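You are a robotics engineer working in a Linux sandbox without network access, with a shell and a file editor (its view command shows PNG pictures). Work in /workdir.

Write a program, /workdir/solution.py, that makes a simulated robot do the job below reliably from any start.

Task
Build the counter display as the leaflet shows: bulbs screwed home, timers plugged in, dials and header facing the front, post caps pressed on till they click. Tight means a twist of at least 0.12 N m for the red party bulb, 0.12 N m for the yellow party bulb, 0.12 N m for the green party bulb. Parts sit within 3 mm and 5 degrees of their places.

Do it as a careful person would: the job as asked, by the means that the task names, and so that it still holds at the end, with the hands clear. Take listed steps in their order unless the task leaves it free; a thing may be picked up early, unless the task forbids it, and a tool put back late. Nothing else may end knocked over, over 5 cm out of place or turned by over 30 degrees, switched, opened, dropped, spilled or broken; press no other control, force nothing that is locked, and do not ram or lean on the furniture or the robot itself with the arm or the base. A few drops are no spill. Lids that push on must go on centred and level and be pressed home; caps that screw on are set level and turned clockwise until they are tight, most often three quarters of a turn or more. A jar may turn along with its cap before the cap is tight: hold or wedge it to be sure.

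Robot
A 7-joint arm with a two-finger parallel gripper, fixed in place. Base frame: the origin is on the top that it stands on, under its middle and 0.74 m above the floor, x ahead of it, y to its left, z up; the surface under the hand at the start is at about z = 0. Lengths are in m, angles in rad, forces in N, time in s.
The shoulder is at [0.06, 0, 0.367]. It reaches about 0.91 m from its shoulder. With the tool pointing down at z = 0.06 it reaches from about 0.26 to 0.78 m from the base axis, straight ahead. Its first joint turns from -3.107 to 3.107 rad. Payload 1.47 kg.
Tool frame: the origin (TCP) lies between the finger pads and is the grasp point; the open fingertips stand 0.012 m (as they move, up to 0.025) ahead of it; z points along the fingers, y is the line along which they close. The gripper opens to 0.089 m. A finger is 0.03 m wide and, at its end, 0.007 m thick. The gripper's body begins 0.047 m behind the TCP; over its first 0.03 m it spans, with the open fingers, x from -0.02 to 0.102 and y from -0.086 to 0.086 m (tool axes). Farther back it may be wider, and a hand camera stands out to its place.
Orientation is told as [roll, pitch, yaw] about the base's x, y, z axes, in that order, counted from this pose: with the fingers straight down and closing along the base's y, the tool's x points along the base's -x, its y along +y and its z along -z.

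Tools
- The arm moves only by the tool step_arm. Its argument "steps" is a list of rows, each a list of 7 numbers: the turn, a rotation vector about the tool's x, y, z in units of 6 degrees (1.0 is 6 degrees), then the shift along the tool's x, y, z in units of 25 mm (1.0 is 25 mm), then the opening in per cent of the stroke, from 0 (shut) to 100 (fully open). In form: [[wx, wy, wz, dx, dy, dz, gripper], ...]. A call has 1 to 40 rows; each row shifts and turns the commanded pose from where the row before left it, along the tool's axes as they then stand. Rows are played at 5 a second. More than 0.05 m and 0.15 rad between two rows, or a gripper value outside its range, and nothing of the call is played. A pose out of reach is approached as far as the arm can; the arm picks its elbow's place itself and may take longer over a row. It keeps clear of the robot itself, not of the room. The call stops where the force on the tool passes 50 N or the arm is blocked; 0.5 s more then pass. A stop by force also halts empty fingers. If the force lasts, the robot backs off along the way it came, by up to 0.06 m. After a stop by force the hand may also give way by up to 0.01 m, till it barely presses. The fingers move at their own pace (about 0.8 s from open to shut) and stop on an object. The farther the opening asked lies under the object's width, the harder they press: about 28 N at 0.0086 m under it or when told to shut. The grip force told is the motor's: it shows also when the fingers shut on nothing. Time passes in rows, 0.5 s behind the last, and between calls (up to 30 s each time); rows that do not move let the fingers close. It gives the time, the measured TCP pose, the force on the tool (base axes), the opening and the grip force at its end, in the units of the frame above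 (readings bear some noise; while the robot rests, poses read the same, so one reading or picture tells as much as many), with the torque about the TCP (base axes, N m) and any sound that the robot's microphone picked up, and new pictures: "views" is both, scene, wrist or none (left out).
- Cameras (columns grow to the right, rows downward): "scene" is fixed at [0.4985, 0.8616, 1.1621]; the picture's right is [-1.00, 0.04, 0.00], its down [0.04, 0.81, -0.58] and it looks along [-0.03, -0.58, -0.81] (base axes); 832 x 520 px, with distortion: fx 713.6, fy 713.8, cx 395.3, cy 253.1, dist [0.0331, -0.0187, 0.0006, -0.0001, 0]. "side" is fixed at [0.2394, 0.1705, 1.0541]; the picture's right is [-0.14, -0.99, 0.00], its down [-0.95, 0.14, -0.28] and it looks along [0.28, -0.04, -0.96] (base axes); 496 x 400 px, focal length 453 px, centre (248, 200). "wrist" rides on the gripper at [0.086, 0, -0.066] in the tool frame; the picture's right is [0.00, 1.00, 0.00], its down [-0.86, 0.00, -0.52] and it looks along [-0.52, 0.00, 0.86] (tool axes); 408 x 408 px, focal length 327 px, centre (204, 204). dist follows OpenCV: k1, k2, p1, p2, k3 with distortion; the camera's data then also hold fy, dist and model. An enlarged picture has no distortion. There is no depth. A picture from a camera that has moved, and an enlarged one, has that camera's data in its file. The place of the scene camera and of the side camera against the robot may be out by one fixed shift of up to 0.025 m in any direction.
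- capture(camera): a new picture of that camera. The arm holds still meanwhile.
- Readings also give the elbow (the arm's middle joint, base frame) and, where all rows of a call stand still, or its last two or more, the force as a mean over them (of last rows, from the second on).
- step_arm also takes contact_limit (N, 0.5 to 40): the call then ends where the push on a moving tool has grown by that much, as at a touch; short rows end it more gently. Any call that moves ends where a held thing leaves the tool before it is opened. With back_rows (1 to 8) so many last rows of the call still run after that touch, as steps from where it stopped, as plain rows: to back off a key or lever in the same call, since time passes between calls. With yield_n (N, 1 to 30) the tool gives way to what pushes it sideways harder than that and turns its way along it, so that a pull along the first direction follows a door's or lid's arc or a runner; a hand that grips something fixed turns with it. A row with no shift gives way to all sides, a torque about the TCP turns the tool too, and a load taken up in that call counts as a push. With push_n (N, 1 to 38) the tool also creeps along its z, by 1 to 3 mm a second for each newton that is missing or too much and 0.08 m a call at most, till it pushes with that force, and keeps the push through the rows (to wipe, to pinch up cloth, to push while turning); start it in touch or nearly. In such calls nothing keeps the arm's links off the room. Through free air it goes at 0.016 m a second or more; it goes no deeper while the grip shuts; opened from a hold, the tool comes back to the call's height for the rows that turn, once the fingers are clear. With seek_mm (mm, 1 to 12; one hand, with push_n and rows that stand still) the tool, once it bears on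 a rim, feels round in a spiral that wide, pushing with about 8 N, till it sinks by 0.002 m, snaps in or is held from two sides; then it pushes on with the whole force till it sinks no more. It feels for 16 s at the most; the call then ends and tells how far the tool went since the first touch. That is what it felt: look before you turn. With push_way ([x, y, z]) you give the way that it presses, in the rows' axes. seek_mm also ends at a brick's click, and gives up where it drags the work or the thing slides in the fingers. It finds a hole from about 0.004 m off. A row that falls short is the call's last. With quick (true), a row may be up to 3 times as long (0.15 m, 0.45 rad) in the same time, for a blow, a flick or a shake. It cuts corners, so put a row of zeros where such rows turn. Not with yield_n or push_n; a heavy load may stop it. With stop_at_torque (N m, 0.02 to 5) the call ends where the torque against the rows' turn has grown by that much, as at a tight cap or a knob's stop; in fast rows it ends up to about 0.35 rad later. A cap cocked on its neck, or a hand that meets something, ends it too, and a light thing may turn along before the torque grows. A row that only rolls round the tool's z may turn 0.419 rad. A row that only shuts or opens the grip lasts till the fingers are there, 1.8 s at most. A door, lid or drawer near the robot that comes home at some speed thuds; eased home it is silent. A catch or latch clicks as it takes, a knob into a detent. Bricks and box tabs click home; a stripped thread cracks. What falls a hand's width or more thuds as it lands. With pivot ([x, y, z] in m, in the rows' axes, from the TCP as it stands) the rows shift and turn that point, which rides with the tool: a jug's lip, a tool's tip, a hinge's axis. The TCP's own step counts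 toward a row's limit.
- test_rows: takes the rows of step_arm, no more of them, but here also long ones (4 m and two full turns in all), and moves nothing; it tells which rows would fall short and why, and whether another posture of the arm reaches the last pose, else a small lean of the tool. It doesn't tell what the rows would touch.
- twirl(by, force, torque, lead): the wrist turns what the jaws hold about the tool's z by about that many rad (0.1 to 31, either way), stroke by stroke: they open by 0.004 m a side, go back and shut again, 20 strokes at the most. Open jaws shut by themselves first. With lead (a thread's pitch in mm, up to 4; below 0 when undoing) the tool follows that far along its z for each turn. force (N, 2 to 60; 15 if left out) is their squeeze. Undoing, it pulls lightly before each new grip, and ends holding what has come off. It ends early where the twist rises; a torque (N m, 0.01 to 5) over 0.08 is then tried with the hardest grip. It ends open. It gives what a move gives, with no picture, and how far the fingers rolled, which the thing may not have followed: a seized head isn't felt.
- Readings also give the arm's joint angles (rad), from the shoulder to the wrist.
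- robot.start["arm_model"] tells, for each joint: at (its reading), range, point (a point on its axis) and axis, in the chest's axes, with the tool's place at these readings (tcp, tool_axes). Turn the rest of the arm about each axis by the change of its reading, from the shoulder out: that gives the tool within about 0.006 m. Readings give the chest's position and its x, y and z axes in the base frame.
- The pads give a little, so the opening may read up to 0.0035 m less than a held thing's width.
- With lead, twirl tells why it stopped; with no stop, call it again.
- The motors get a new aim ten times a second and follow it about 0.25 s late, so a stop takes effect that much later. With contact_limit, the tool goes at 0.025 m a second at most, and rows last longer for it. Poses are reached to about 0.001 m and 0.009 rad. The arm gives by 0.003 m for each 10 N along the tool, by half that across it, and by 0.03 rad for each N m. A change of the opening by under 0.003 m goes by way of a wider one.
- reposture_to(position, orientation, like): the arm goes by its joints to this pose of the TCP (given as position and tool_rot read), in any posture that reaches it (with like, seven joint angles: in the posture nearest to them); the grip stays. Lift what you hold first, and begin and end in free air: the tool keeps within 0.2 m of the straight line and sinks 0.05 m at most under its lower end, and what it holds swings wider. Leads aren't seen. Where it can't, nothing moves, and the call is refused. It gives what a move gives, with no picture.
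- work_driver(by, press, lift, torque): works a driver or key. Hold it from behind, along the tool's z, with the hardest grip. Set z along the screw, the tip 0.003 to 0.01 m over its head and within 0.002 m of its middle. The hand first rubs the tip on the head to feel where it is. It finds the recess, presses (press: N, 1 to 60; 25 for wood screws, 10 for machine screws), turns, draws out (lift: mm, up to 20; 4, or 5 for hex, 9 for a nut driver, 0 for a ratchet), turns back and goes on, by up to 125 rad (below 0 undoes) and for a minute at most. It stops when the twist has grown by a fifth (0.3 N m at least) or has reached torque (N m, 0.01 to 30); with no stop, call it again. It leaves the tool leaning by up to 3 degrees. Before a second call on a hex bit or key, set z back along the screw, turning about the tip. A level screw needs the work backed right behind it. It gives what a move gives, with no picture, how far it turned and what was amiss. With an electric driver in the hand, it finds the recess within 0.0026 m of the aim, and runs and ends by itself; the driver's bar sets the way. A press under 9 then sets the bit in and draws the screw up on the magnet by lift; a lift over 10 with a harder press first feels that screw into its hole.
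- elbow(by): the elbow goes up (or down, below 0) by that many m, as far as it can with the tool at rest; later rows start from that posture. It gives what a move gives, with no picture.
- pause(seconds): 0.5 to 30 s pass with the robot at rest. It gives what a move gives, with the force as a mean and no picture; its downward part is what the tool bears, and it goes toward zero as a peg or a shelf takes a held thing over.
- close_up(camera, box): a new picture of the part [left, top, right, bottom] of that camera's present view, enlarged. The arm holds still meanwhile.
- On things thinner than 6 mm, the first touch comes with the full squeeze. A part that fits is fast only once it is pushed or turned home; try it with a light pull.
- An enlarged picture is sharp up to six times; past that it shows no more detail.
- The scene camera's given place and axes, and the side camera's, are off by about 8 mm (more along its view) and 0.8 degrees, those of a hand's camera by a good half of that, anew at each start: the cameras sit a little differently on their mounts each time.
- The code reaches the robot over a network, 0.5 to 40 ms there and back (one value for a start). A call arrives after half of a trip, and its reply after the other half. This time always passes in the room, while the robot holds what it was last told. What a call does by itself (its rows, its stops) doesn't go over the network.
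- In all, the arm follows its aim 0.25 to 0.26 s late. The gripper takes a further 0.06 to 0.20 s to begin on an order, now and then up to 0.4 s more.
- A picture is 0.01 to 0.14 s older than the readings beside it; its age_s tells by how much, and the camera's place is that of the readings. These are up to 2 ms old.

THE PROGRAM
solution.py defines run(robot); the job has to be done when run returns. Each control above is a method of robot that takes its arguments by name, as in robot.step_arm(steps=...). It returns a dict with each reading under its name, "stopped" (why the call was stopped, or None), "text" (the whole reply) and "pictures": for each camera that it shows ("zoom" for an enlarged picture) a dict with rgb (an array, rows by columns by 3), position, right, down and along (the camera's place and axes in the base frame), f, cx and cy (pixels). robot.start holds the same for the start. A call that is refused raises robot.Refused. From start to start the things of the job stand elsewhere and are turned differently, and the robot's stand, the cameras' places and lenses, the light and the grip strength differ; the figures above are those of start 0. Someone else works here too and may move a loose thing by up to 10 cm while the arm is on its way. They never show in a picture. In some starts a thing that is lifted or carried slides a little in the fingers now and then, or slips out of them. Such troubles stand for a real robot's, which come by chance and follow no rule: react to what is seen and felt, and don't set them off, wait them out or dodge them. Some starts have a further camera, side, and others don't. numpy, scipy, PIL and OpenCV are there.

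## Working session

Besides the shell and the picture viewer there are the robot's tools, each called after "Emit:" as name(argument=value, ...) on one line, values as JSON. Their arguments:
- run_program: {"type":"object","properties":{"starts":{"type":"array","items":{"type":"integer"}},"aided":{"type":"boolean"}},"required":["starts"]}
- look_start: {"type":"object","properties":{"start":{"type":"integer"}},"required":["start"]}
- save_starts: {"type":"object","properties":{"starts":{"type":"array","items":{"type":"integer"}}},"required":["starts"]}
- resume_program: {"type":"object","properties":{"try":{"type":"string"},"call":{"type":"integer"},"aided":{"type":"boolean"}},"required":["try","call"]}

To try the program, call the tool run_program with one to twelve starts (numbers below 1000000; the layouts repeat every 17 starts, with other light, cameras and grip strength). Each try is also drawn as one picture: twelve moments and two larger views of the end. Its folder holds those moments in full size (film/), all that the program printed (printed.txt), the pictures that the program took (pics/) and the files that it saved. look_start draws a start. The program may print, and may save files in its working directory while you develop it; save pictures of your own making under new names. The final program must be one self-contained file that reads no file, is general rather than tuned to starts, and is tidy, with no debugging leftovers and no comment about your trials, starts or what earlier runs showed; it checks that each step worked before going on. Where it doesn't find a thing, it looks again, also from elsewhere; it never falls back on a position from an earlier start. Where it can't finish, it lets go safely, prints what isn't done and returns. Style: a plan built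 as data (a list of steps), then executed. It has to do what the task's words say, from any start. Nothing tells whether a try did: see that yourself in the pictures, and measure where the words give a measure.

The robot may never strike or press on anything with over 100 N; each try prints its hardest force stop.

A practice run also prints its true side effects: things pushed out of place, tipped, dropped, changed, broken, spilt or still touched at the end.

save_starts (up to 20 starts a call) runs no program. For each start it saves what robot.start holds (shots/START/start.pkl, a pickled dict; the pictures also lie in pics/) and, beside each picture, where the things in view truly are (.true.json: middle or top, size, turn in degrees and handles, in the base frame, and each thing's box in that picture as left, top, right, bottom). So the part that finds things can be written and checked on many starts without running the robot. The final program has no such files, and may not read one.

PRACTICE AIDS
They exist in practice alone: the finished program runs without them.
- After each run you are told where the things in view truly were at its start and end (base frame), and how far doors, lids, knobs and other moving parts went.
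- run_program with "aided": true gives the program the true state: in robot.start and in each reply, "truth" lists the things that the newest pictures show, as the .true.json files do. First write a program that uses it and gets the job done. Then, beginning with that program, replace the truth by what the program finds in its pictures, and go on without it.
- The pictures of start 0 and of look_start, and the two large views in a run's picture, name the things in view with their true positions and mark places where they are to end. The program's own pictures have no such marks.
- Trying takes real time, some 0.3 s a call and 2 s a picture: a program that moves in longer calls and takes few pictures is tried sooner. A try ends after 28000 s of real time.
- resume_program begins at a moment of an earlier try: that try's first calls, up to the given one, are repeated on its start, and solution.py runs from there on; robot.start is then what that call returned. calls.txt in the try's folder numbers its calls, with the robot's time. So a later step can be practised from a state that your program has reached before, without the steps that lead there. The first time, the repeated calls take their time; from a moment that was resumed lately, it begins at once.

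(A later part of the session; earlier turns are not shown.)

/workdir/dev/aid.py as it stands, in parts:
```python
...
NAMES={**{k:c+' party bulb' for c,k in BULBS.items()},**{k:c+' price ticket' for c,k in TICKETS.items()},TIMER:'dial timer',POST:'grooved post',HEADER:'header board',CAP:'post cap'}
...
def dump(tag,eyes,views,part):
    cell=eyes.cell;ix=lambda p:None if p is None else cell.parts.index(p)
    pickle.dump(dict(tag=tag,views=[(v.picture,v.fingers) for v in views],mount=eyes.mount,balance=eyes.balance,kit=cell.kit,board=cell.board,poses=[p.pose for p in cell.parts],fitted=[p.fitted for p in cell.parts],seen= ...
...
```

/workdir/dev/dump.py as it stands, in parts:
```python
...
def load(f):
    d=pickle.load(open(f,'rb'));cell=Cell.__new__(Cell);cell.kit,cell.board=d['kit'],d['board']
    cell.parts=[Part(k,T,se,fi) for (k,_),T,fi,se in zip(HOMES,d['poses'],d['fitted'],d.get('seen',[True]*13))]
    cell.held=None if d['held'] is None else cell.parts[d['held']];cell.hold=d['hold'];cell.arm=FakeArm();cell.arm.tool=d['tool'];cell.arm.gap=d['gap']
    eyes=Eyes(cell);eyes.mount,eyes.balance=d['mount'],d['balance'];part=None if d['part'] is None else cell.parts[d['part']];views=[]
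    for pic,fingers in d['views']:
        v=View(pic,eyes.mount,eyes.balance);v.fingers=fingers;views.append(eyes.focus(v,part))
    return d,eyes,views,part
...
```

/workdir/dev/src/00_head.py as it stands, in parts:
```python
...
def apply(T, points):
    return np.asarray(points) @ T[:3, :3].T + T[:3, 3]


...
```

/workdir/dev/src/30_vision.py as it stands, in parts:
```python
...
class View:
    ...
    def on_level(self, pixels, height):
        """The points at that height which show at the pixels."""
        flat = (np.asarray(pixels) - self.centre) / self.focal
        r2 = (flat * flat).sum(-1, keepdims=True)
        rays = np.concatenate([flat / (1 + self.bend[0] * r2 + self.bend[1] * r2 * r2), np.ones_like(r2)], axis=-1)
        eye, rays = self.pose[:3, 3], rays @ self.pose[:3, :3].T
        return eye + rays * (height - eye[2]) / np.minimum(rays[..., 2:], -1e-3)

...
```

```bash
cd /workdir && cat dev/src/60_cell.py dev/src/40_kit.py; cat dev/aid.py dev/util.py
```

```text
# ---------------------------------------------------------------- finding postures and ways between them

@dataclass
class Exit:
    """Straight moves that lead from a pose into the open, and the posture there."""
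    path: list
    q: np.ndarray
    length: float


class Cell:
    """The arm among the things around it."""

    def __init__(self, arm):
        self.arm, self.chain = arm, arm.chain
        self.kit = self.board = None
        self.parts = []
        self.held = self.hold = None

    def carry(self, part, hold):
        """Notes which part is in the hand, if any, and its pose in the tool frame."""
        self.held, self.hold = part, hold
        self.arm.load = NO_LOAD if part is None else np.c_[apply(hold, part.kind.balls[:, :3]), part.kind.balls[:, 3]]

    def part_blocks(self, without=None, doubtful=False):
        return [piece for part in self.parts if (part.seen or doubtful) and part is not without
                for piece in moved(part.pose, part.kind.blocks)]

    def blocks(self, without=None):
        """All that the arm must keep clear of, but for one part; that is the held one unless another is named."""
        found = STAND + [block((0, 0, -0.1), (2, 2, 0.1))]
        if self.kit is not None:
            found += moved(self.kit, PLINTH) + moved(self.board, BOARD + BACKDROP)
        return found + self.part_blocks(without or self.held, doubtful=True)

    def level(self, point):
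        """The height of the surface under a point."""
        for B, half, _ in moved(self.kit, TERRACES) + moved(self.board, BOARD[:1]):
            if (np.abs(apply(inv(B), point)) < half)[:2].all():
                return B[2, 3] + half[2]
        return 0.0

    def free_spots(self, part, count=3):
        """Poses, with all headings, at those few places on the board that have the most room round them."""
        spots = apply(self.board, np.array(grid(np.arange(-0.36, 0.37, 0.02), np.arange(-0.04, 0.19, 0.02), [0.02], 0))[:, :3])
        gaps = np.min([distances(spots, *piece) for piece in self.blocks(part) if piece[0][2, 3] > BOARD_TOP], axis=0)
        found = []
        for _ in range(count):
            found.append(spots[gaps.argmax()] * (1, 1, 0) + BOARD_TOP * Z)
            gaps[norm(spots - found[-1], axis=1) < 0.1] = -1
        return np.array([pose(spot) @ turn for spot in found for turn in turns(12)])

    def move_kit(self, kit):
        """Notes the plinth's new pose; what is fitted to it goes along."""
        for part in self.parts:
            if part.fitted:
                part.pose = kit @ inv(self.kit) @ part.pose
        self.kit = kit

    def rate(self, paths, balls, blocks, margin=0.0):
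        """What each short path of tool poses (n, m, 4, 4) costs; infinite if it is out of reach or not free."""
        costs, gaps = np.full(len(paths), np.inf), np.ones(len(paths))
        free = np.flatnonzero(tilt_of(paths[:, 0] @ DOWN) < 65 * DEG)
        for i in range(paths.shape[1]):
            gaps[free] = np.minimum(gaps[free], room(paths[free, i], balls, blocks))
            free = free[gaps[free] > margin]
        if len(free):
            q, reached, cost = None, True, 0
            for i in range(paths.shape[1]):
                q, there = self.chain.solve(paths[free, i], q)
                reached &= there & (clearance(*self.chain.body(q, NO_LOAD), blocks) > 0.01)
                cost = np.maximum(cost, self.chain.awkwardness(q))
            cost += 0.03 * np.abs(q - self.arm.q).sum(1) + 2 * ramp(gaps[free], margin + 0.008, margin) ** 2
            costs[free] = np.where(reached, cost, np.inf)
        return costs

    def open_to(self, opening):
        """Sets the opening of the empty hand, first drawing it back if the fingers would meet something."""
        arm = self.arm
        if abs(opening - arm.opening) > 0.001:
            balls = np.vstack([finger_balls(gap) for gap in np.linspace(arm.gap, opening, 5)])
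            for _ in range(3):
                if room(arm.tool[None], balls, self.blocks())[0] < 0.005:
                    arm.glide(arm.tool @ pose(-0.025 * Z))
            arm.set_opening(opening)

    def exits(self, T, q, balls, blocks):
        """Ways up from a pose, and from there in or out, that end in a posture fit to sweep the joints from."""
        outward = unit((T[:3, 3] - self.chain.shoulder) * (1, 1, 0))
        least = min(room(T[None], balls, blocks)[0] - 0.002, 0.008)
        found = []
        for first in (Z, -T[:3, 2]):
            for up, out in itertools.product((0, 0.05, 0.1, 0.17, 0.25), (0, 0.06, -0.06, 0.14, -0.14, -0.28)):
                above = pose(up * first) @ T
                path = [above] * bool(up) + [pose(out * outward) @ above] * bool(out)
                gaps = room(along([T] + path), balls, blocks)
                if gaps.min() > least and gaps[-1] > 0.03:
                    found.append(Exit(path, q, up + abs(out)))
        if not found:
            return []
        corners = np.array([(way.path or [T])[0] for way in found])
        stops, turned = self.chain.solve(corners, np.tile(q, (len(found), 1)))
        stops, reached = self.chain.solve(np.array([(way.path or [T])[-1] for way in found]), stops)
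        easy = turned & reached & (stops[:, 3] < self.chain.high[3] - 0.06)
        return [Exit(way.path, stop, way.length) for way, stop, ok in zip(found, stops, easy) if ok]

    def is_free(self, a, b, balls, blocks):
        """Whether a sweep of the joints keeps its distance, which at its ends may be less."""
        centres, radii = self.chain.body(sweep(a, b), balls)
        gaps = clearance(centres, radii, blocks)
        ends = [gaps[end] + 0.15 * norm(centres - centres[end], axis=2).max(1) for end in (0, -1)]
        return min(gaps[0], gaps[-1]) > 0.004 and (gaps >= np.minimum(np.minimum(*ends) - 0.002, 0.025)).all()

    def legs(self, a, b):
        """Splits a sweep of the joints until the tool keeps near the straight line in each piece."""
        places = self.chain.forward(sweep(a, b))[0][:, :3, 3]
        stray = norm(places - np.linspace(places[0], places[-1], len(places)), axis=1).max()
        if stray < 0.16 and places[:, 2].min() > min(places[0, 2], places[-1, 2]) - 0.03:
            return [b]
        return self.legs(a, (a + b) / 2) + self.legs((a + b) / 2, b)

    def swing(self, q):
        """Sweeps the joints to a posture.  A part is carried the same way, but slowly and in straight moves."""
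        arm = self.arm
        if self.held or not all(arm.reposture(leg) for leg in self.legs(arm.q, q)):
            poses = self.chain.forward(sweep(arm.q, q))[0]
            arm.glide(*poses[:0:-3][::-1])
            if not is_near(arm.tool, poses[-1], 0.01, 0.05) and not arm.reposture(q):
                raise Trouble('the arm does not get there')

    def travel(self, goal):
        """Brings the tool to a pose: straight into the open, a sweep of the joints, and straight in again."""
        arm, balls, blocks = self.arm, self.arm.balls(), self.blocks()
        if is_near(arm.tool, goal, 0.12, 0.3):
            gaps = room(np.array([between(arm.tool, goal, share) for share in np.linspace(0, 1, 12)]), balls, blocks)
            if gaps.min() > min(gaps[0], gaps[-1], 0.012) - 0.002:
                return arm.glide(goal)
        q, reached = self.chain.solve(goal[None])
        entries = self.exits(goal, q[0], balls, blocks) if reached[0] else []
        for attempt in range(3 * bool(entries)):
            pairs = sorted(itertools.product(self.exits(arm.tool, arm.q, balls, blocks), entries),
                           key=lambda pair: sum(way.length + 0.1 * bool(way.path) for way in pair))
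            out, entry = next(((out, entry) for out, entry in pairs[:40] + pairs[40::len(pairs) // 100 + 1]
                               if self.is_free(out.q, entry.q, balls, blocks)), (None, None))
            if out is None:
                if attempt:
                    break
                arm.move(raised(arm.tool @ pose(-0.04 * Z), 0.02), pace=0.005, contact_limit=8)
                continue
            if out.path:
                arm.glide(*out.path)
                if not self.is_free(arm.q, entry.q, balls, blocks):
                    continue
            self.swing(entry.q)
            if entry.path:
                arm.glide(*entry.path[-2::-1], goal)
            return
        raise Trouble('there is no free way')


def room(poses, balls, blocks):
    return clearance(carried(poses, balls), balls[:, 3], blocks)


def along(corners):
    """Poses at short intervals on straight moves that keep the tool's orientation."""
    places = [np.linspace(a[:3, 3], b[:3, 3], int(apart(a, b)[0] / 0.012) + 2) for a, b in zip(corners, corners[1:])]
    places = np.vstack([corners[0][:3, 3]] + places)
    poses = np.tile(corners[0], (len(places), 1, 1))
    poses[:, :3, 3] = places
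    return poses


def sweep(a, b):
    return np.linspace(a, b, int(np.abs(b - a).max() / 0.04) + 6)


# ---------------------------------------------------------------- the plinth and the kit board, in the kit frame

BOARD_TOP, PLINTH_TOP = 0.009, 0.035
LAMPS = [np.array((x, 0.005, 0.0635)) for x in (-0.072, 0, 0.072)]
OUTLETS = [np.array((x, -0.022, 0.057)) for x in (-0.148, 0.148)]
SLOTS = [np.array((x, -0.066, 0.0442)) for x in (-0.072, 0, 0.072)]
SLEEVES = [np.array((x, 0.066, 0.070)) for x in (-0.12, 0.12)]


def standing(top, half_x, half_y, foot=0.0):
    return block((top[0], top[1], (top[2] + foot) / 2), (half_x, half_y, (top[2] - foot) / 2))


FITTINGS = ([standing(top, 0.013, 0.013) for top in LAMPS] + [standing(top, 0.03, 0.03) for top in OUTLETS]
            + [standing(top, 0.0286, 0.0051) for top in SLOTS] + [standing(top, 0.0123, 0.0123) for top in SLEEVES])
PLINTH = FITTINGS + [standing((0, 0, PLINTH_TOP), 0.18, 0.085, BOARD_TOP)]
TERRACES = [standing(top, 0.03, 0.03) for top in OUTLETS] + PLINTH[-1:]
BOARD = ([standing((0, 0.07, BOARD_TOP), 0.43, 0.165)]
         + [standing((0.245, y, 0.031), 0.013, 0.013) for y in (-0.02, 0.07, 0.16)]
         + [standing((0.36, y + dy, 0.031), 0.024, 0.004) for y in (0.015, 0.145) for dy in (-0.03, 0.03)]
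         + [standing((-0.325, y, 0.031), 0.013, 0.013) for y in (0.03, 0.13)]
         + [standing((-0.245, y, 0.017), 0.015, 0.005) for y in (0.045, 0.115, 0.185)]
         + [standing((-0.395, y, 0.029), 0.006, 0.015) for y in (0.02, 0.16)])
# Too low to be in the way: the roses round the lamp holders, and the board's label.
ROSES = [standing((*top[:2], 0.040), 0.021, 0.021) for top in LAMPS]
LABEL = [standing((0.366, -0.082, BOARD_TOP), 0.055, 0.008)]
# The leaflet, the wall, and room for whatever lies on the bench beyond the board's ends.
BACKDROP = [(pose((0, 0.335, 0.125), -32 * DEG * X), np.array((0.215, 0.012, 0.17)), 0.0),
            block((0, 0.66, 0.5), (2, 0.2, 0.6)), standing((0.67, 0.07, 0.06), 0.2, 0.2),
            standing((-0.68, 0.07, 0.08), 0.2, 0.2)]

PLINTH_RIMS = np.vstack(
    [frame(top, 0.03, 0.03, BRIGHT, 8) for top in OUTLETS]
    + [frame(top, 0.0286, 0.0051, BRIGHT, 5, 0.25) for top in SLOTS]
    + [frame(top, 0.0123, 0.0123, BRIGHT, 5, 0.25) for top in SLEEVES]
    + [ring(top, 0.015, BRIGHT, 24) for top in LAMPS]
    + [ring((*top[:2], 0.040), 0.022, BRIGHT, 20) for top in LAMPS]
    + [frame((0, 0, PLINTH_TOP - 0.0005), 0.18, 0.085, -BRIGHT, 10, 0.05)])
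PLINTH_HOLES = np.vstack([ring(top, 0.00745, -BRIGHT, 16) for top in LAMPS]
                         + [ring(top + x * X, 0.0029, -BRIGHT, 10) for top in OUTLETS for x in (-0.0095, 0.0095)])


def plinth_outline(eye):
    shape = np.vstack([skyline(PLINTH_RIMS, eye), PLINTH_HOLES])
    return shape[~screened(eye, shape[:, :3] + 0.001 * Z, FITTINGS)]


WHITE_SPOTS = np.array([top + (x, y, 0) for top in OUTLETS for x in (-0.02, 0.02) for y in (-0.02, 0, 0.02)]
                       + [top + (x, 0, -0.008) for top in LAMPS for x in (-0.01, 0.01)]
                       + [top - 0.012 * Z for top in SLEEVES for _ in range(2)])
BLUE_SPOTS = np.array([(x, y, PLINTH_TOP) for x, y in itertools.chain(
    itertools.product((-0.09, -0.045, 0, 0.045, 0.09), (-0.042, 0.05, 0.074)),
    itertools.product((-0.166, 0.166), (-0.072, 0.04, 0.072)))])
BOARD_SPOTS = np.array([(x, y, 0.02) for x, y in itertools.chain(
    itertools.product((-0.15, -0.075, 0, 0.075, 0.15), (-0.11, 0.11)),
    itertools.product((-0.205, 0.205), (-0.06, 0, 0.06)))])


def plinth_guesses(view, count=4):
    """The likeliest poses of the kit, judged by the plinth's blue top and white fittings."""
    rgb = cv2.GaussianBlur(view.rgb, (0, 0), max(1.0, 0.003 * view.focal[0] / view.pose[2, 3]))
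    blue = ramp((rgb[..., 2] - rgb[..., :2].max(-1)) / (rgb[..., 2] + 10), 0.06, 0.2)
    light = np.log(rgb.min(-1) + 5)
    white = ramp(light, *np.percentile(light, (35, 97)))
    span = np.arange(-0.9, 0.9, 0.008)
    places = np.stack(np.meshgrid(span, span, [0.0]), -1).reshape(-1, 3)
    around = np.array([(x, y, PLINTH_TOP) for x in (-0.05, 0, 0.05) for y in (-0.05, 0, 0.05)])
    blueness = view.look_up(blue, places[:, None] + around).mean(1)
    places = places[np.argsort(-blueness)[:min(1500, max(1, (blueness > 0.25).sum()))]]
    angles, scores = np.arange(0, 360, 4) * DEG, []
    for angle in angles:
        def mean(image, spots):
            return view.look_up(image, places[:, None] + apply(spin(Z, angle), spots)).mean(1)
        scores.append(mean(blue - 0.5 * white, BLUE_SPOTS) + mean(white - blue, WHITE_SPOTS) - mean(blue, BOARD_SPOTS))
    scores, guesses = np.array(scores), []
    for _ in range(count):
        i, j = np.unravel_index(scores.argmax(), scores.shape)
        guesses.append(pose(places[j], angles[i] * Z))
        scores[np.ix_(np.abs(wrap(angles - angles[i])) < 0.3, norm(places - places[j], axis=1) < 0.04)] = -9
    return guesses


def find_plinth(view):
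    """The kit's pose as one view shows it, or None."""
    fits = [fit_pose([view], plinth_outline, guess, (0.02, 0.02, 0.01), (0.01, 0.01, 0.1),
                     (0.007, 0.005, 0.003, 0.002, 0.001), slide=0.012) for guess in plinth_guesses(view)]
    found, result = max(fits, key=lambda pair: pair[1].count)
    if result.support < 0.35 or result.count < 80:
        return None
    level = view.on_level(view.project(apply(found, 0.05 * Z)), 0.05)
    return pose((*level[:2], 0), azimuth(found[:, 0]) * Z)


def calibrate(views, kit, mount, kit_spread, mount_spread, slide):
    """Refines the kit's pose and a camera's mount together, from pictures of the plinth."""
    terms = [(view, plinth_outline, lambda values, given=view.given:
              inv(given @ mount @ nudge(values[6:])) @ kit @ nudge(values)) for view in views]
    result = fit(terms, np.r_[kit_spread, mount_spread], (0.004, 0.003, 0.002, 0.001, 0.0006, 0.0006), slide)
    return kit @ nudge(result.values), mount @ nudge(result.values[6:]), result


def white_balance(view, kit):
    """Gains that turn the outlets' tops a neutral white."""
    spots = apply(kit, WHITE_SPOTS[:12])
    white = np.median(view.colours(view.project(spots[view.sees(spots)])), axis=0)
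    return white.mean() / white


import pickle,time,traceback
np.set_printoptions(suppress=True,precision=1,linewidth=170)
LAY=[(.4428,.0809,-135),(.4074,.0452,-135),(.256,.12,-90),(.256,.32,-90),(.256,-.18,-90),(.256,.02,-90)]
NAMES={**{k:c+' party bulb' for c,k in BULBS.items()},**{k:c+' price ticket' for c,k in TICKETS.items()},TIMER:'dial timer',POST:'grooved post',HEADER:'header board',CAP:'post cap'}
MID={Bulb:.0392,Timer:.028,Ticket:.018,Post:.0885,Header:.065,Cap:.009}
MAXCALLS,MAXREAL=900,3600
class Runaway(Exception): pass
def ticket_no(tag):
    import os
    for i in range(99):
        try: os.mkdir('/tmp/var_%s_%d'%(tag,i));return i
        except FileExistsError: pass
class Spy:
    """Logs what truly happens."""
    def __init__(self,robot):
        self._r=robot;self.start=robot.start;self.Refused=robot.Refused;self.n=0;self.things=[dict(t) for t in robot.start.get('truth',[])];self.rel=None;self.time=0;self.builder=None;self.t0=time.time();self.pics=0
    def __getattr__(self,name):
        f=getattr(self._r,name)
        def call(**kw):
            if self.n>MAXCALLS or time.time()-self.t0>MAXREAL: raise Runaway()
            self.n+=1;self.pics+=name in('capture','close_up')
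            try: r=f(**kw)
            except self.Refused as e: print('  ~refused',self.n,name,str(e)[:200]);raise
            self.watch(name,r);return r
        return call
    def kit(self,p): 
        K=self.builder.cell.board;return (1000*apply(inv(K),p)).round() if K is not None else p
    def watch(self,name,r):
        self.time=r.get('time',self.time)
        if r.get('heard'): print('  ~heard',self.n,name,r['heard'])
        if r.get('stopped') and 'as much as was asked' not in r['stopped'] and 'torque asked' not in r['stopped']: print('  ~stopped',self.n,name,r['stopped'][:150])
        if 'truth' not in r: return
        cell=self.builder.cell;arm=cell.arm
        tool=pose(r['position'], Rotation.from_euler('xyz', r['tool_rot']).as_rotvec()) @ DOWN if 'position' in r else arm.tool
        held=cell.held;used=set()
        if held is None: self.rel=None
        for t in r['truth']:
            same=[(norm(np.subtract(o['centre'],t['centre'])),i) for i,o in enumerate(self.things) if o['name']==t['name'] and i not in used]
            rel=apply(inv(tool),t['centre'])
            inhand=held is not None and NAMES[held.kind]==t['name'] and norm(rel-apply(cell.hold,MID[type(held.kind)]*Z))<0.035
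            if inhand and self.rel is not None: i=self.rel[0]
            else:
                same=[x for x in same if self.rel is None or x[1]!=self.rel[0]] or same
                if not same or (min(same)[0]>0.03 and len([o for o in self.things if o['name']==t['name']])<sum(NAMES[k]==t['name'] for k,_ in HOMES)): self.things.append(dict(t));used.add(len(self.things)-1);continue
                i=min(same)[1]
            used.add(i);o=self.things[i];d=norm(np.subtract(o['centre'],t['centre']))
            if inhand:
                if self.rel is None: self.rel=(i,rel)
                if norm(rel-self.rel[1])>0.0025: print('  ~slide',self.n,name,t['name'],(1000*(rel-self.rel[1])).round(1),'tilt',t['tilt']);self.rel=(i,rel)
            elif (d>0.0045 or abs(t['tilt']-o['tilt'])>3) and name!='twirl': print('  ~moved',self.n,name,'t=%.0f'%self.time,t['name'],self.kit(o['centre']),'->',self.kit(t['centre']),'yaw',o['yaw'],t['yaw'],'tilt',t['tilt'],'tcp',self.kit(tool[:3,3]))
            self.things[i]=dict(t)
    def off(self,part,goal):
        c=apply(goal,MID[type(part.kind)]*Z);t=min([t for t in self.things if t['name']==NAMES[part.kind]],key=lambda t:norm(c-t['centre']));return 1000*self.builder.cell.kit[:3,:3].T@(t['centre']-c)
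    def err(self,part):
        c=apply(part.pose,MID[type(part.kind)]*Z);ts=[t for t in self.things if t['name']==NAMES[part.kind]]
        if not ts: return ''
        t=min(ts,key=lambda t:norm(c-t['centre']));yaw=np.arctan2(part.pose[1,0],part.pose[0,0])
        per=2*np.pi/len(part.kind.alike);dy=(yaw-t['yaw']*DEG+per/2)%per-per/2
        return 'err %s yaw %s tilt %.1f/%d'%(1000*self.builder.cell.kit[:3,:3].T@(c-t['centre']),'-' if isinstance(part.kind,Bulb) else round(dy/DEG),tilt_of(part.pose)/DEG,t['tilt'])
def wrap_method(cls,name,after):
    f=getattr(cls,name)
    def g(self,*a,**k):
        r=f(self,*a,**k);after(self,r,*a);return r
    setattr(cls,name,g)
SPY=None;LAST={};DUMP=[]
_fit=fit
def fit(*a,**k):
    LAST['fit']=r=_fit(*a,**k);return r
_View=View.__init__
def _vi(self,picture,*a):
    _View(self,picture,*a);self.n=SPY.n if SPY else 0;self.picture=picture
View.__init__=_vi
def dump(tag,eyes,views,part):
    cell=eyes.cell;ix=lambda p:None if p is None else cell.parts.index(p)
    pickle.dump(dict(tag=tag,views=[(v.picture,v.fingers) for v in views],mount=eyes.mount,balance=eyes.balance,kit=cell.kit,board=cell.board,poses=[p.pose for p in cell.parts],fitted=[p.fitted for p in cell.parts],seen=[p.seen for p in cell.parts],part=ix(part),held=ix(cell.held),hold=cell.hold,tool=cell.arm.tool,gap=cell.arm.gap,truth=[dict(t) for t in SPY.things]),open('d%04d_%s%s.pkl'%(views[0].n,tag,'' if part is None else ix(part)),'wb'))
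_track=Eyes.track
def track(self,part,view):
    dump('spot',self,[view],part);r=_track(self,part,view);q=settle([view],part.kind,part.pose,0)[1]
    print(' spot',view.n,NAMES[part.kind],r,SPY.err(part),'sup %.2f n %d'%(q.support,q.count));return r
Eyes.track=track
_spot=Eyes.spot
def spot(self,part,view,tried):
    t=time.process_time();r=_spot(self,part,view,tried);print(' find',view.n,NAMES[part.kind],r,SPY.err(part),'cpu %.1f'%(time.process_time()-t));return r
Eyes.spot=spot
_study=Eyes.study
def study(self,part,centre):
    n=SPY.n;t=time.process_time();r=_study(self,part,centre);vs=[v for v in DUMP if v.n>n];vs and dump('study',self,vs,part);q=settle(vs,part.kind,part.pose,0)[1]
    print(' study',n,'-',SPY.n,NAMES[part.kind],r,'at',SPY.kit(centre),'views',len(vs),SPY.err(part),'sup %.2f n %d'%(q.support,q.count),'cpu %.0f'%(time.process_time()-t));return r
Eyes.study=study
_view=Eyes.view
def view_(self,box=None):
    v=_view(self,box);DUMP.append(v);del DUMP[:-4];return v
Eyes.view=view_
_ch=Eyes.check_hold
def ch(self,r,*a):
    h=self.cell.hold;_ch(self,r,*a);cell=self.cell;h2=cell.hold;cell.hold=h;dump('hold',self,[v for v in DUMP if v.n>=r.n],cell.held);cell.hold=h2
    cell.held.pose=self.arm.tool@cell.hold
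    print(' hold',r.n,'foot shift',1000*(cell.hold-h)[:3,3],'turn',turn_of(cell.hold@inv(h))/DEG,SPY.err(cell.held),'sup %.2f n %d'%(LAST['fit'].support,LAST['fit'].count));return r
Eyes.check_hold=ch
_cp=Eyes.check_plinth
def cp(self,view):
    k=self.cell.kit;r=_cp(self,view);d=1000*(inv(k)@self.cell.kit)[:2,3]
    if norm(d)>0.5 or LAST['fit'].support<0.5: print('  plinth',d,'sup %.2f n %d'%(LAST['fit'].support,LAST['fit'].count))
    return r
Eyes.check_plinth=cp
wrap_method(Builder,'choose',lambda s,r,step:print(' choose',SPY.n,'lean %d seat %d roll %d w %d'%(round(tilt_of(r[1].on(r[0].pose)@DOWN)/DEG),round(tilt_of(r[1].tool@DOWN)/DEG),round(r[1].tip/DEG),1000*r[1].width),'' if r[2] is None else 'stopover %s tilt %d'%(SPY.kit(r[2][:3,3]),tilt_of(r[2])/DEG)))
wrap_method(Builder,'push_in',lambda s,r,step,mouth:print(' sunk',SPY.n,'%.1f of %.1f'%(1000*s.sunk(mouth),1000*step.kind.depth)))
_play=Arm.play
def play(self,rows,**k):
    r=_play(self,rows,**k)
    if 'stop_at_torque' in k: print(' stroke' if r else ' tight',SPY.n,'twist %.2f'%self.twist,'F',self.force,'gap %.1f'%(1000*self.gap),'q7 %.2f'%self.q[6],'tcp',1000*apply(inv(SPY.builder.cell.kit),self.tool[:3,3]),[t['centre'][2] for t in SPY.things if 'bulb' in t['name'] and norm(t['centre']-self.tool[:3,3])<.04])
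    return r
Arm.play=play
_mis=misplacement
_insp=Eyes.inspect
def insp(self,part,goal):
    n=SPY.n;r=_insp(self,part,goal);vs=[v for v in DUMP if v.n>n];dump('confirm',self,vs,part);print(' confirm',SPY.n,r,'views',len(vs),'%.2f'%LAST.pop('mis',9),SPY.err(part),'true off',SPY.off(part,goal),'sup %.2f n %d'%(LAST['fit'].support,LAST['fit'].count));return r
Eyes.inspect=insp
def misplacement(*a):
    LAST['mis']=r=_mis(*a);return r
_put=Builder.put
def put(self,*a,**k):
    r=_put(self,*a,**k)
    if not r: print('  touch',SPY.n,'foot',1000*apply(inv(self.cell.kit),(self.arm.tool@self.cell.hold)[:3,3]),'goal',1000*apply(inv(self.cell.kit),a[-1][:3,3]),'F',self.arm.force)
    return r
Builder.put=put
wrap_method(Eyes,'align',lambda s,r,views:len(views)==6 and print(' align',len(views),'sup %.2f n %d'%(r.support,r.count),'kit',1000*s.cell.kit[:2,3],'%.2f'%(np.arctan2(s.cell.kit[1,0],s.cell.kit[0,0])/DEG),'mount',1000*s.mount[:3,3],1000*turn_of(s.mount)))
def setup(robot):
    global SPY
    SPY=Spy(robot);SPY.builder=b=Builder(SPY);return b
_perform=Builder.perform
def perform(self,step,tries=10):
    if ONLY and not any(w in step.title for w in ONLY): return True
    print('==',step.title,'call',SPY.n,'t=%.0f'%SPY.time)
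    r=_perform(self,step,tries)
    if not r and self.cell.held: self.set_down(self.taken_from)
    return True
Builder.perform=perform
def verdict(plan,builder):
    P=[t for t in SPY.things if t['name']=='display plinth']
    if not P: return ''
    K=pose((*P[0]['centre'][:2],0),P[0]['yaw']*DEG*Z);out=[];worst=(0,'')
    for s in plan:
        G=s.goal(K);c=apply(G,MID[type(s.kind)]*Z);ts=[t for t in SPY.things if t['name']==NAMES[s.kind]]
        if not ts: out.append(s.title+' unseen');continue
        t=min(ts,key=lambda t:norm(c-t['centre']));d=1000*K[:3,:3].T@(t['centre']-c);per=2*np.pi/len(s.kind.alike)
        dy=0 if isinstance(s.kind,Bulb) else ((t['yaw']*DEG-azimuth(G[:,0])+per/2)%per-per/2)/DEG
        worst=max(worst,(round(float(norm(d)),1),s.title.split('the ')[1]))
        if norm(d)>2.4 or abs(dy)>3 or t['tilt']>3 or d[2]>1.2: out.append('%s %s yaw %d tilt %d'%(s.title,d,dy,t['tilt']))
    return 'plinth moved %s worst %s %s'%(1000*(inv(builder.cell.board)@builder.cell.kit)[:2,3],worst,out)
def run(robot):
    builder=setup(robot);plan=make_plan();bad=[]
    try:
        builder.eyes.survey(HOMES)
        for step in plan: builder.perform(step)
        if all(s.state=='done' for s in plan):
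            print('== look over call',SPY.n)
            for step in builder.look_over(plan): builder.perform(step,1 if step.state=='started' else 10)
        builder.stand_back()
    except Exception as e: traceback.print_exc(file=__import__('sys').stdout,limit=-3);bad.append(repr(e))
    print(' '*2900+verdict(plan,builder),'NOT DONE',[s.title for s in plan if s.state!='done' and (not ONLY or any(w in s.title for w in ONLY))],bad,'calls',SPY.n,'real',round(time.time()-SPY.t0),'cpu',round(time.process_time()),'pics',SPY.pics)
ONLY=()
import sys,pickle,time,json,glob; sys.path.insert(0,'/workdir')
from solution import *
from PIL import Image
np.set_printoptions(suppress=True,precision=2,linewidth=170)
def draw(view,items,k=1,gamma=.7):
    im=cv2.resize((255*(view.rgb.clip(0,255)/255)**gamma).astype('uint8'),None,fx=k,fy=k,interpolation=cv2.INTER_CUBIC)
    for outline,T in items:
        E=outline(apply(inv(T),view.pose[:3,3]));P=apply(T,E[:,:3])
        for (x,y),v in zip(view.project(P),view.sees(P)):
            if abs(x)<5000 and abs(y)<5000: cv2.circle(im,(int(((x+.5)*k-.5)*16),int(((y+.5)*k-.5)*16)),14,(255,0,255) if v else (0,200,255),-1,cv2.LINE_AA,4)
    return im
def tile(ims,cols,out='/tmp/m.png'):
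    h=max(i.shape[0] for i in ims);w=max(i.shape[1] for i in ims);M=np.zeros((h*((len(ims)+cols-1)//cols),w*cols,3),'uint8')
    for n,i in enumerate(ims): M[n//cols*h:n//cols*h+i.shape[0],n%cols*w:n%cols*w+i.shape[1]]=i
    Image.fromarray(M).save(out)
LAYOUT={**{s:(.4428,.0809,-135) for s in(0,1,5,8,9,16)},**{s:(.4074,.0452,-135) for s in(6,10,11)},**{s:(.256,.12,-90) for s in(2,4)},**{s:(.256,.32,-90) for s in(3,12,13,15)},7:(.256,-.18,-90),14:(.256,.02,-90)}
def true_kit(s):
    x,y,a=LAYOUT[s%17];return pose((x,y,0),a*DEG*Z)
def draw_match(view,kind,T,size=400):
    seen=inv(view.pose)@T;P,found,N,good=match_edges(view,kind.outline,seen,.0005);at=view.pixels(apply(seen,P));miss=((at-found)*N).sum(1)
    k=4;im=draw(view,[],k)
    for p,g,m in zip(at,good,miss): cv2.circle(im,tuple(np.rint((p+.5)*k-.5).astype(int).tolist()),3,(0,255,0) if g and abs(m)<1 else (255,0,0) if not g else (0,80,255),-1)
    c=(at.max(0)+at.min(0))/2;h=np.ptp(at,axis=0).max()*.55+8;x,y=np.clip((c-h)*k,0,None).astype(int)
    return cv2.resize(im[y:y+int(2*h*k),x:x+int(2*h*k)],(size,size),interpolation=cv2.INTER_AREA)
```

```bash
cd /workdir && git -C /workdir status >/dev/null 2>&1; mkdir -p dev/bak && cp -r dev/src dev/bak/src_031 && cd dev && sed -i 's/cell.arm.gap=d\[.gap.\]/cell.arm.gap=d["gap"];cell.arm.camera=d.get("camera",CAMERA_IN_TOOL)/' dump.py && sed -i "s/gap=cell.arm.gap,truth/gap=cell.arm.gap,camera=cell.arm.camera,truth/" aid.py && cat > t_list.py <<'E'
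from dump import *
out=[]
for f in sorted(glob.glob('/workdir/runs/*/d*_study*.pkl')):
    try: d,eyes,views,part=load(f)
    except Exception as e: continue
    if len(views)<2: continue
    kind=part.kind;v=views[0];c=v.on_level(v.centre+(0,-.08*327),max(.035,kind.anchor[2]));c[2]=.035
    ts=[t for t in d['truth'] if t['name']==NAMES[kind]]
    others=[p.place for p in eyes.cell.parts if p is not part and p.seen and p.kind is kind]
    ts=[t for t in ts if all(norm(o-t['centre'])>.015 for o in others)]
    t=min(ts,key=lambda t:norm((c-t['centre'])[:2])) if ts else None
    dist=norm((c-t['centre'])[:2]) if t else 9
    out.append((f,type(kind).__name__,len(views),dist,t and t['tilt'],t and apply(inv(d['board']),t['centre'])))
import collections
print(collections.Counter((o[1],o[3]<.07) for o in out))
for o in out:
    if o[3]<.07: print(o[0].split('runs/')[1][:-4],o[1],o[2],'%.0f'%(1000*o[3]),o[4],(1000*o[5]).round())
pickle.dump(out,open('/tmp/studies.pkl','wb'))
E
python t_list.py
```

```text
Counter({('Timer', np.True_): 76, ('Cap', np.True_): 66, ('Bulb', np.True_): 42, ('Timer', np.False_): 33, ('Ticket', np.True_): 28, ('Post', np.False_): 19, ('Cap', np.False_): 12, ('Ticket', np.False_): 11, ('Post', np.True_): 6, ('Header', np.False_): 1})
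020_start13/d0015_study0 Bulb 2 7 0 [238. 179.  48.]
020_start13/d0019_study3 Timer 2 4 23 [337. 152.  36.]
020_start13/d0023_study4 Timer 2 4 24 [320.  26.  35.]
020_start13/d0027_study12 Cap 2 7 0 [-222.  -30.   18.]
020_start14/d0017_study11 Cap 2 6 0 [-239.  -46.   18.]
020_start14/d0234_study3 Timer 2 2 90 [291.  45.  35.]
020_start14/d0394_study6 Ticket 2 2 90 [-112.  112.   11.]
020_start14/d0445_study7 Ticket 2 5 0 [-245.   44.   27.]
020_start14/d0578_study7 Ticket 2 21 111 [-247.   31.   17.]
020_start2/d0016_study12 Cap 2 7 0 [-255.  -50.   18.]
020_start2/d0230_study3 Timer 2 63 50 [205. 119.  35.]
020_start2/d0313_study3 Timer 2 18 50 [205. 119.  35.]
020_start2/d0435_study3 Timer 2 9 90 [202. 114.  35.]
020_start3/d0015_study4 Timer 2 8 90 [288.  -2.  35.]
021_start14/d0017_study11 Cap 2 4 0 [-239.  -45.   18.]
021_start14/d0022_study12 Cap 2 7 0 [-315.  -26.   18.]
021_start2/d0016_study11 Cap 2 4 0 [-255.  -50.   18.]
021_start2/d0022_study12 Cap 2 6 0 [-310.  -45.   18.]
022_start0/d0030_study2 Bulb 2 34 73 [224.  92.  26.]
022_start0/d0136_study4 Timer 2 23 24 [ 91. 147.  35.]
022_start0/d0173_study3 Timer 2 46 24 [316.   7.  35.]
022_start0/d0177_study3 Timer 2 51 24 [316.   7.  35.]
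022_start0/d0184_study3 Timer 2 13 24 [316.   7.  35.]
022_start0/d0203_study3 Timer 2 41 90 [211.  29.  58.]
022_start0/d0207_study3 Timer 2 24 90 [211.  29.  58.]
022_start0/d0213_study3 Timer 2 45 90 [211.  29.  58.]
022_start0/d0219_study3 Timer 2 25 90 [211.  29.  58.]
022_start0/d0233_study3 Timer 2 47 90 [211.  29.  58.]
022_start0/d0239_study3 Timer 2 33 90 [211.  29.  58.]
022_start0/d0243_study3 Timer 2 26 90 [211.  29.  58.]
022_start0/d0255_study3 Timer 2 10 90 [211.  29.  58.]
022_start0/d0259_study3 Timer 2 13 90 [211.  29.  58.]
022_start0/d0265_study3 Timer 2 45 90 [211.  29.  58.]
022_start0/d0271_study3 Timer 2 36 90 [211.  29.  58.]
022_start0/d0309_study3 Timer 2 8 90 [211.  29.  58.]
022_start0/d0313_study3 Timer 2 20 90 [211.  29.  58.]
022_start0/d0319_study3 Timer 2 33 90 [211.  29.  58.]
022_start0/d0325_study3 Timer 2 39 90 [211.  29.  58.]
022_start14/d0015_study0 Bulb 2 3 0 [262. 176.  48.]
022_start14/d0020_study11 Cap 2 10 0 [-239.  -46.   18.]
022_start14/d0041_study8 Post 2 13 0 [-287.   46.   98.]
022_start14/d0114_study9 Post 2 11 0 [-101.  179.   98.]
022_start14/d0157_study11 Cap 2 4 0 [-315.  -26.   18.]
022_start14/d0194_study12 Cap 2 5 180 [-201.   -5.   18.]
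022_start14/d0216_study12 Cap 2 10 90 [-303.  112.   20.]
022_start2/d0016_study12 Cap 2 4 0 [-255.  -50.   18.]
022_start2/d0041_study2 Bulb 2 32 73 [267.  28.  26.]
022_start2/d0048_study2 Bulb 2 18 73 [267.  28.  26.]
022_start2/d0059_study2 Bulb 2 34 73 [267.  28.  26.]
022_start2/d0066_study2 Bulb 2 27 73 [267.  28.  26.]
022_start2/d0082_study2 Bulb 2 34 73 [266.  26.  26.]
022_start2/d0139_study2 Bulb 2 35 73 [264.  27.  26.]
022_start2/d0161_study4 Timer 2 45 24 [ 80. 191.  35.]
022_start2/d0165_study4 Timer 2 14 24 [ 80. 191.  35.]
022_start2/d0206_study3 Timer 2 17 132 [343.  15.  44.]
022_start2/d0210_study3 Timer 2 14 132 [343.  15.  44.]
022_start2/d0216_study3 Timer 2 6 132 [343.  15.  44.]
022_start2/d0226_study3 Timer 2 7 132 [343.  15.  44.]
022_start2/d0230_study3 Timer 2 6 132 [343.  15.  44.]
022_start2/d0237_study3 Timer 2 11 132 [343.  15.  44.]
022_start2/d0241_study3 Timer 2 9 132 [343.  15.  44.]
022_start2/d0287_study3 Timer 2 12 132 [343.  15.  44.]
022_start2/d0291_study3 Timer 2 10 132 [343.  15.  44.]
022_start2/d0301_study3 Timer 2 38 132 [343.  15.  44.]
022_start2/d0307_study3 Timer 2 7 132 [343.  15.  44.]
022_start2/d0311_study3 Timer 2 7 132 [343.  15.  44.]
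022_start2/d0318_study3 Timer 2 9 132 [343.  15.  44.]
022_start2/d0322_study3 Timer 2 14 132 [343.  15.  44.]
022_start3/d0015_study4 Timer 2 7 90 [288.  -2.  35.]
022_start3/d0037_study5 Ticket 2 11 0 [-152.  -31.   75.]
022_start3/d0057_study5 Ticket 2 42 0 [-152.  -31.   75.]
022_start3/d0071_study5 Ticket 2 10 0 [-152.  -31.   75.]
022_start3/d0091_study5 Ticket 2 41 0 [-152.  -31.   75.]
022_start3/d0105_study5 Ticket 2 11 0 [-152.  -31.   75.]
022_start3/d0121_study5 Ticket 2 41 0 [-152.  -31.   75.]
022_start3/d0139_study5 Ticket 2 27 0 [-152.  -31.   75.]
022_start3/d0169_study5 Ticket 2 11 0 [-152.  -31.   75.]
022_start3/d0199_study5 Ticket 2 11 0 [-152.  -31.   75.]
022_start3/d0215_study5 Ticket 2 40 0 [-152.  -31.   75.]
022_start3/d0245_study6 Ticket 2 10 90 [-221.  145.   11.]
022_start3/d0358_study7 Ticket 2 4 90 [ 26. -36.  37.]
022_start6/d0017_study12 Cap 2 7 0 [-231.  -35.   18.]
022_start6/d0037_study8 Post 2 12 0 [-286.   68.   98.]
022_start6/d0080_study9 Post 2 11 0 [-244.  163.   98.]
022_start6/d0124_study12 Cap 2 10 90 [-214.   41.   20.]
022_start6/d0211_study12 Cap 2 8 90 [ 39. 148.  20.]
022_start6/d0256_study12 Cap 2 8 90 [ 39. 148.  20.]
022_start6/d0271_study12 Cap 2 8 90 [ 39. 148.  20.]
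022_start6/d0293_study12 Cap 2 7 90 [ 39. 148.  20.]
022_start6/d0338_study12 Cap 2 8 90 [ 39. 148.  20.]
022_start6/d0380_study12 Cap 2 8 90 [ 39. 148.  20.]
022_start6/d0427_study12 Cap 2 7 90 [ 39. 148.  20.]
022_start6/d0490_study11 Cap 2 7 180 [-269.   -4.   18.]
022_start7/d0060_study5 Ticket 2 14 17 [-127.   45.   53.]
022_start7/d0111_study6 Ticket 2 14 90 [-105.  107.   11.]
022_start7/d0197_study7 Ticket 2 14 90 [-107.  127.   11.]
022_start7/d0203_study7 Ticket 2 13 90 [-107.  127.   11.]
023_start17/d0015_study0 Bulb 2 16 0 [266. 166.  48.]
023_start17/d0019_study1 Bulb 3 6 0 [246. -19.  48.]
023_start19/d0015_study0 Bulb 2 16 0 [264. 169.  48.]
023_start19/d0019_study1 Bulb 2 12 0 [245. -20.  48.]
023_start19/d0023_study4 Timer 2 9 0 [375. 139.  40.]
023_start19/d0028_study11 Cap 2 9 0 [-255.  -50.   18.]
023_start19/d0034_study12 Cap 2 10 0 [-310.  -45.   18.]
023_start19/d0228_study4 Timer 2 11 122 [242. 241.  37.]
023_start20/d0015_study0 Bulb 2 20 0 [252. 179.  48.]
023_start20/d0019_study1 Bulb 2 8 11 [240. -21.  48.]
023_start20/d0023_study3 Timer 3 25 0 [351. 141.  40.]
023_start20/d0029_study4 Timer 2 28 90 [288.  -3.  35.]
023_start23/d0015_study1 Bulb 2 10 0 [245. -20.  48.]
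023_start23/d0019_study2 Bulb 2 9 0 [244.  71.  48.]
023_start23/d0023_study4 Timer 2 30 0 [355. 153.  40.]
023_start23/d0029_study11 Cap 2 11 0 [-311.  -45.   18.]
023_start23/d0206_study4 Timer 2 44 24 [262. 131.  35.]
023_start24/d0015_study1 Bulb 2 11 0 [262.  -2.  48.]
023_start31/d0015_study0 Bulb 2 19 0 [261. 175.  48.]
023_start31/d0019_study2 Bulb 2 12 0 [263.  55.  48.]
023_start31/d0023_study11 Cap 2 9 0 [-241.  -45.   18.]
023_start31/d0029_study12 Cap 2 11 0 [-317.  -25.   18.]
026_start34/d0015_study0 Bulb 2 11 0 [265. 166.  48.]
026_start34/d0019_study11 Cap 2 5 0 [-240.  -44.   18.]
026_start34/d0024_study12 Cap 2 9 0 [-309.  -44.   18.]
026_start36/d0015_study0 Bulb 2 16 0 [264. 170.  48.]
026_start36/d0019_study4 Timer 2 10 0 [375. 140.  40.]
026_start36/d0024_study12 Cap 2 8 0 [-255.  -50.   18.]
026_start37/d0015_study0 Bulb 2 16 0 [252. 180.  48.]
026_start37/d0019_study3 Timer 2 23 0 [350. 142.  40.]
026_start37/d0023_study4 Timer 2 23 90 [287.  -2.  35.]
026_start37/d0028_study11 Cap 2 15 0 [-311.  -45.   18.]
026_start40/d0017_study4 Timer 2 30 0 [356. 152.  40.]
026_start41/d0015_study1 Bulb 2 7 0 [262.  -3.  48.]
026_start41/d0021_study11 Cap 2 7 0 [-309.  -46.   18.]
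026_start41/d0458_study12 Cap 2 5 0 [-281.   36.   18.]
026_start48/d0016_study0 Bulb 2 9 0 [262. 176.  48.]
026_start48/d0020_study2 Bulb 2 11 0 [265.  56.  48.]
026_start48/d0025_study11 Cap 2 5 0 [-315.  -25.   18.]
026_start48/d0308_study5 Ticket 2 6 0 [-245.  114.   27.]
026_start48/d0571_study11 Cap 2 8 0 [-315.  -25.   18.]
029_start34/d0015_study0 Bulb 2 12 0 [266. 166.  48.]
029_start34/d0019_study11 Cap 2 6 0 [-240.  -44.   18.]
029_start34/d0024_study12 Cap 2 9 0 [-309.  -44.   18.]
029_start40/d0017_study4 Timer 2 29 0 [356. 153.  40.]
029_start40/d0021_study11 Cap 2 8 0 [-309.  -45.   18.]
029_start41/d0015_study1 Bulb 2 8 0 [262.  -3.  48.]
029_start41/d0021_study11 Cap 2 8 0 [-310.  -46.   18.]
029_start48/d0016_study0 Bulb 2 8 0 [262. 176.  48.]
029_start48/d0020_study2 Bulb 2 11 0 [265.  56.  48.]
029_start48/d0025_study11 Cap 2 4 0 [-315.  -25.   18.]
029_start48/d0070_study6 Ticket 2 6 90 [-139.  124.   11.]
029_start53/d0015_study0 Bulb 2 15 0 [265. 168.  48.]
029_start53/d0019_study4 Timer 2 4 0 [376. 138.  40.]
029_start53/d0024_study12 Cap 2 6 0 [-254.  -50.   18.]
029_start54/d0015_study0 Bulb 2 17 0 [252. 180.  48.]
029_start54/d0019_study3 Timer 2 20 0 [350. 142.  40.]
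029_start54/d0023_study4 Timer 2 26 90 [287.  -2.  35.]
029_start54/d0027_study12 Cap 2 10 0 [-241.  -45.   18.]
030_start51/d0015_study0 Bulb 2 8 0 [266. 165.  48.]
030_start51/d0019_study11 Cap 2 8 0 [-240.  -45.   18.]
030_start51/d0024_study12 Cap 2 10 0 [-309.  -45.   18.]
030_start51/d0114_study7 Ticket 2 4 0 [-246.   44.   27.]
030_start54/d0015_study0 Bulb 2 16 0 [251. 180.  48.]
030_start54/d0019_study3 Timer 2 19 0 [350. 142.  40.]
030_start54/d0023_study4 Timer 3 24 90 [287.  -2.  35.]
030_start54/d0029_study12 Cap 2 11 0 [-241.  -44.   18.]
030_start54/d0084_study6 Ticket 2 1 0 [-247.  186.   27.]
030_start54/d0106_study6 Ticket 2 1 0 [-244.  186.   27.]
030_start57/d0015_study4 Timer 2 27 0 [355. 152.  40.]
030_start57/d0020_study11 Cap 2 6 0 [-311.  -45.   18.]
030_start57/d0107_study7 Ticket 2 5 0 [-246.   44.   27.]
030_start58/d0015_study1 Bulb 2 15 0 [262.  -2.  48.]
030_start58/d0287_study7 Ticket 2 5 0 [-244.   45.   27.]
030_start58/d0310_study7 Ticket 2 5 0 [-244.   45.   27.]
031_start52/d0015_study0 Bulb 2 10 0 [263. 172.  48.]
031_start52/d0019_study11 Cap 2 2 0 [-228.  -29.   18.]
031_start52/d0024_study12 Cap 2 5 0 [-310.  -45.   18.]
031_start52/d0274_study6 Ticket 2 11 0 [-245.  185.   27.]
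031_start55/d0015_study4 Timer 2 23 23 [333. 134.  36.]
031_start55/d0019_study12 Cap 2 1 0 [-222.  -35.   18.]
031_start55/d0411_study11 Cap 2 3 0 [-388.  -17.   18.]
031_start61/d0015_study0 Bulb 2 13 7 [234. 175.  48.]
031_start61/d0019_study4 Timer 2 4 0 [353. 156.  40.]
031_start61/d0337_study8 Post 2 45 0 [-241.   61.   98.]
031_start62/d0015_study2 Bulb 2 8 0 [226.  64.  48.]
031_start62/d0019_study4 Timer 2 21 24 [362. 146.  38.]
031_start62/d0025_study11 Cap 2 11 0 [-310.  -45.   18.]
031_start63/d0015_study3 Timer 2 20 24 [320.  25.  35.]
031_start63/d0019_study4 Timer 2 31 0 [349. 154.  40.]
031_start63/d0023_study12 Cap 2 13 0 [-239.  -45.   18.]
031_start64/d0015_study0 Bulb 2 16 0 [238. 179.  48.]
031_start64/d0019_study2 Bulb 2 5 0 [225.  65.  48.]
031_start64/d0023_study3 Timer 2 20 24 [320.  26.  35.]
031_start64/d0027_study4 Timer 2 13 23 [337. 152.  36.]
031_start64/d0031_study11 Cap 2 10 0 [-222.  -30.   18.]
031_start64/d0037_study12 Cap 2 13 0 [-310.  -45.   18.]
031_start64/d0366_study9 Post 3 23 64 [-145.  208.   54.]
031_start64/d0509_study12 Cap 2 3 0 [-368.   26.   18.]
031_start64/d0526_study12 Cap 2 6 90 [-266.   66.   20.]
031_start64/d0582_study12 Cap 2 13 0 [279.  27.  18.]
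031_start64/d0624_study12 Cap 2 10 180 [220.  53.  18.]
031_start64/d0706_study12 Cap 3 11 90 [293.  36.  20.]
031_start64/d0712_study12 Cap 3 40 90 [293.  36.  20.]
031_start64/d0720_study12 Cap 2 25 90 [293.  36.  20.]
031_start64/d0778_study12 Cap 3 3 180 [162.  64.  44.]
031_start65/d0018_study0 Bulb 2 14 0 [261. 176.  48.]
031_start65/d0022_study2 Bulb 2 8 0 [264.  56.  48.]
031_start65/d0027_study11 Cap 2 6 0 [-316.  -24.   18.]
031_start66/d0015_study3 Timer 2 17 6 [337.  19.  38.]
031_start66/d0019_study4 Timer 2 7 24 [336. 148.  35.]
031_start66/d0023_study11 Cap 2 5 0 [-239.  -45.   18.]
031_start66/d0029_study12 Cap 2 7 0 [-295.  -57.   18.]
031_start66/d0219_study4 Timer 3 21 147 [307. 122.  44.]
031_start66/d0225_study4 Timer 3 37 24 [322.  23.  35.]
031_start66/d0235_study4 Timer 3 57 147 [307. 122.  44.]
031_start66/d0243_study4 Timer 3 40 147 [307. 122.  44.]
031_start66/d0251_study4 Timer 3 53 24 [322.  23.  35.]
031_start66/d0262_study4 Timer 3 65 147 [307. 122.  44.]
031_start66/d0306_study3 Timer 2 8 24 [322.  23.  35.]
031_start66/d0522_study11 Cap 2 18 90 [-92. 214.  20.]
```

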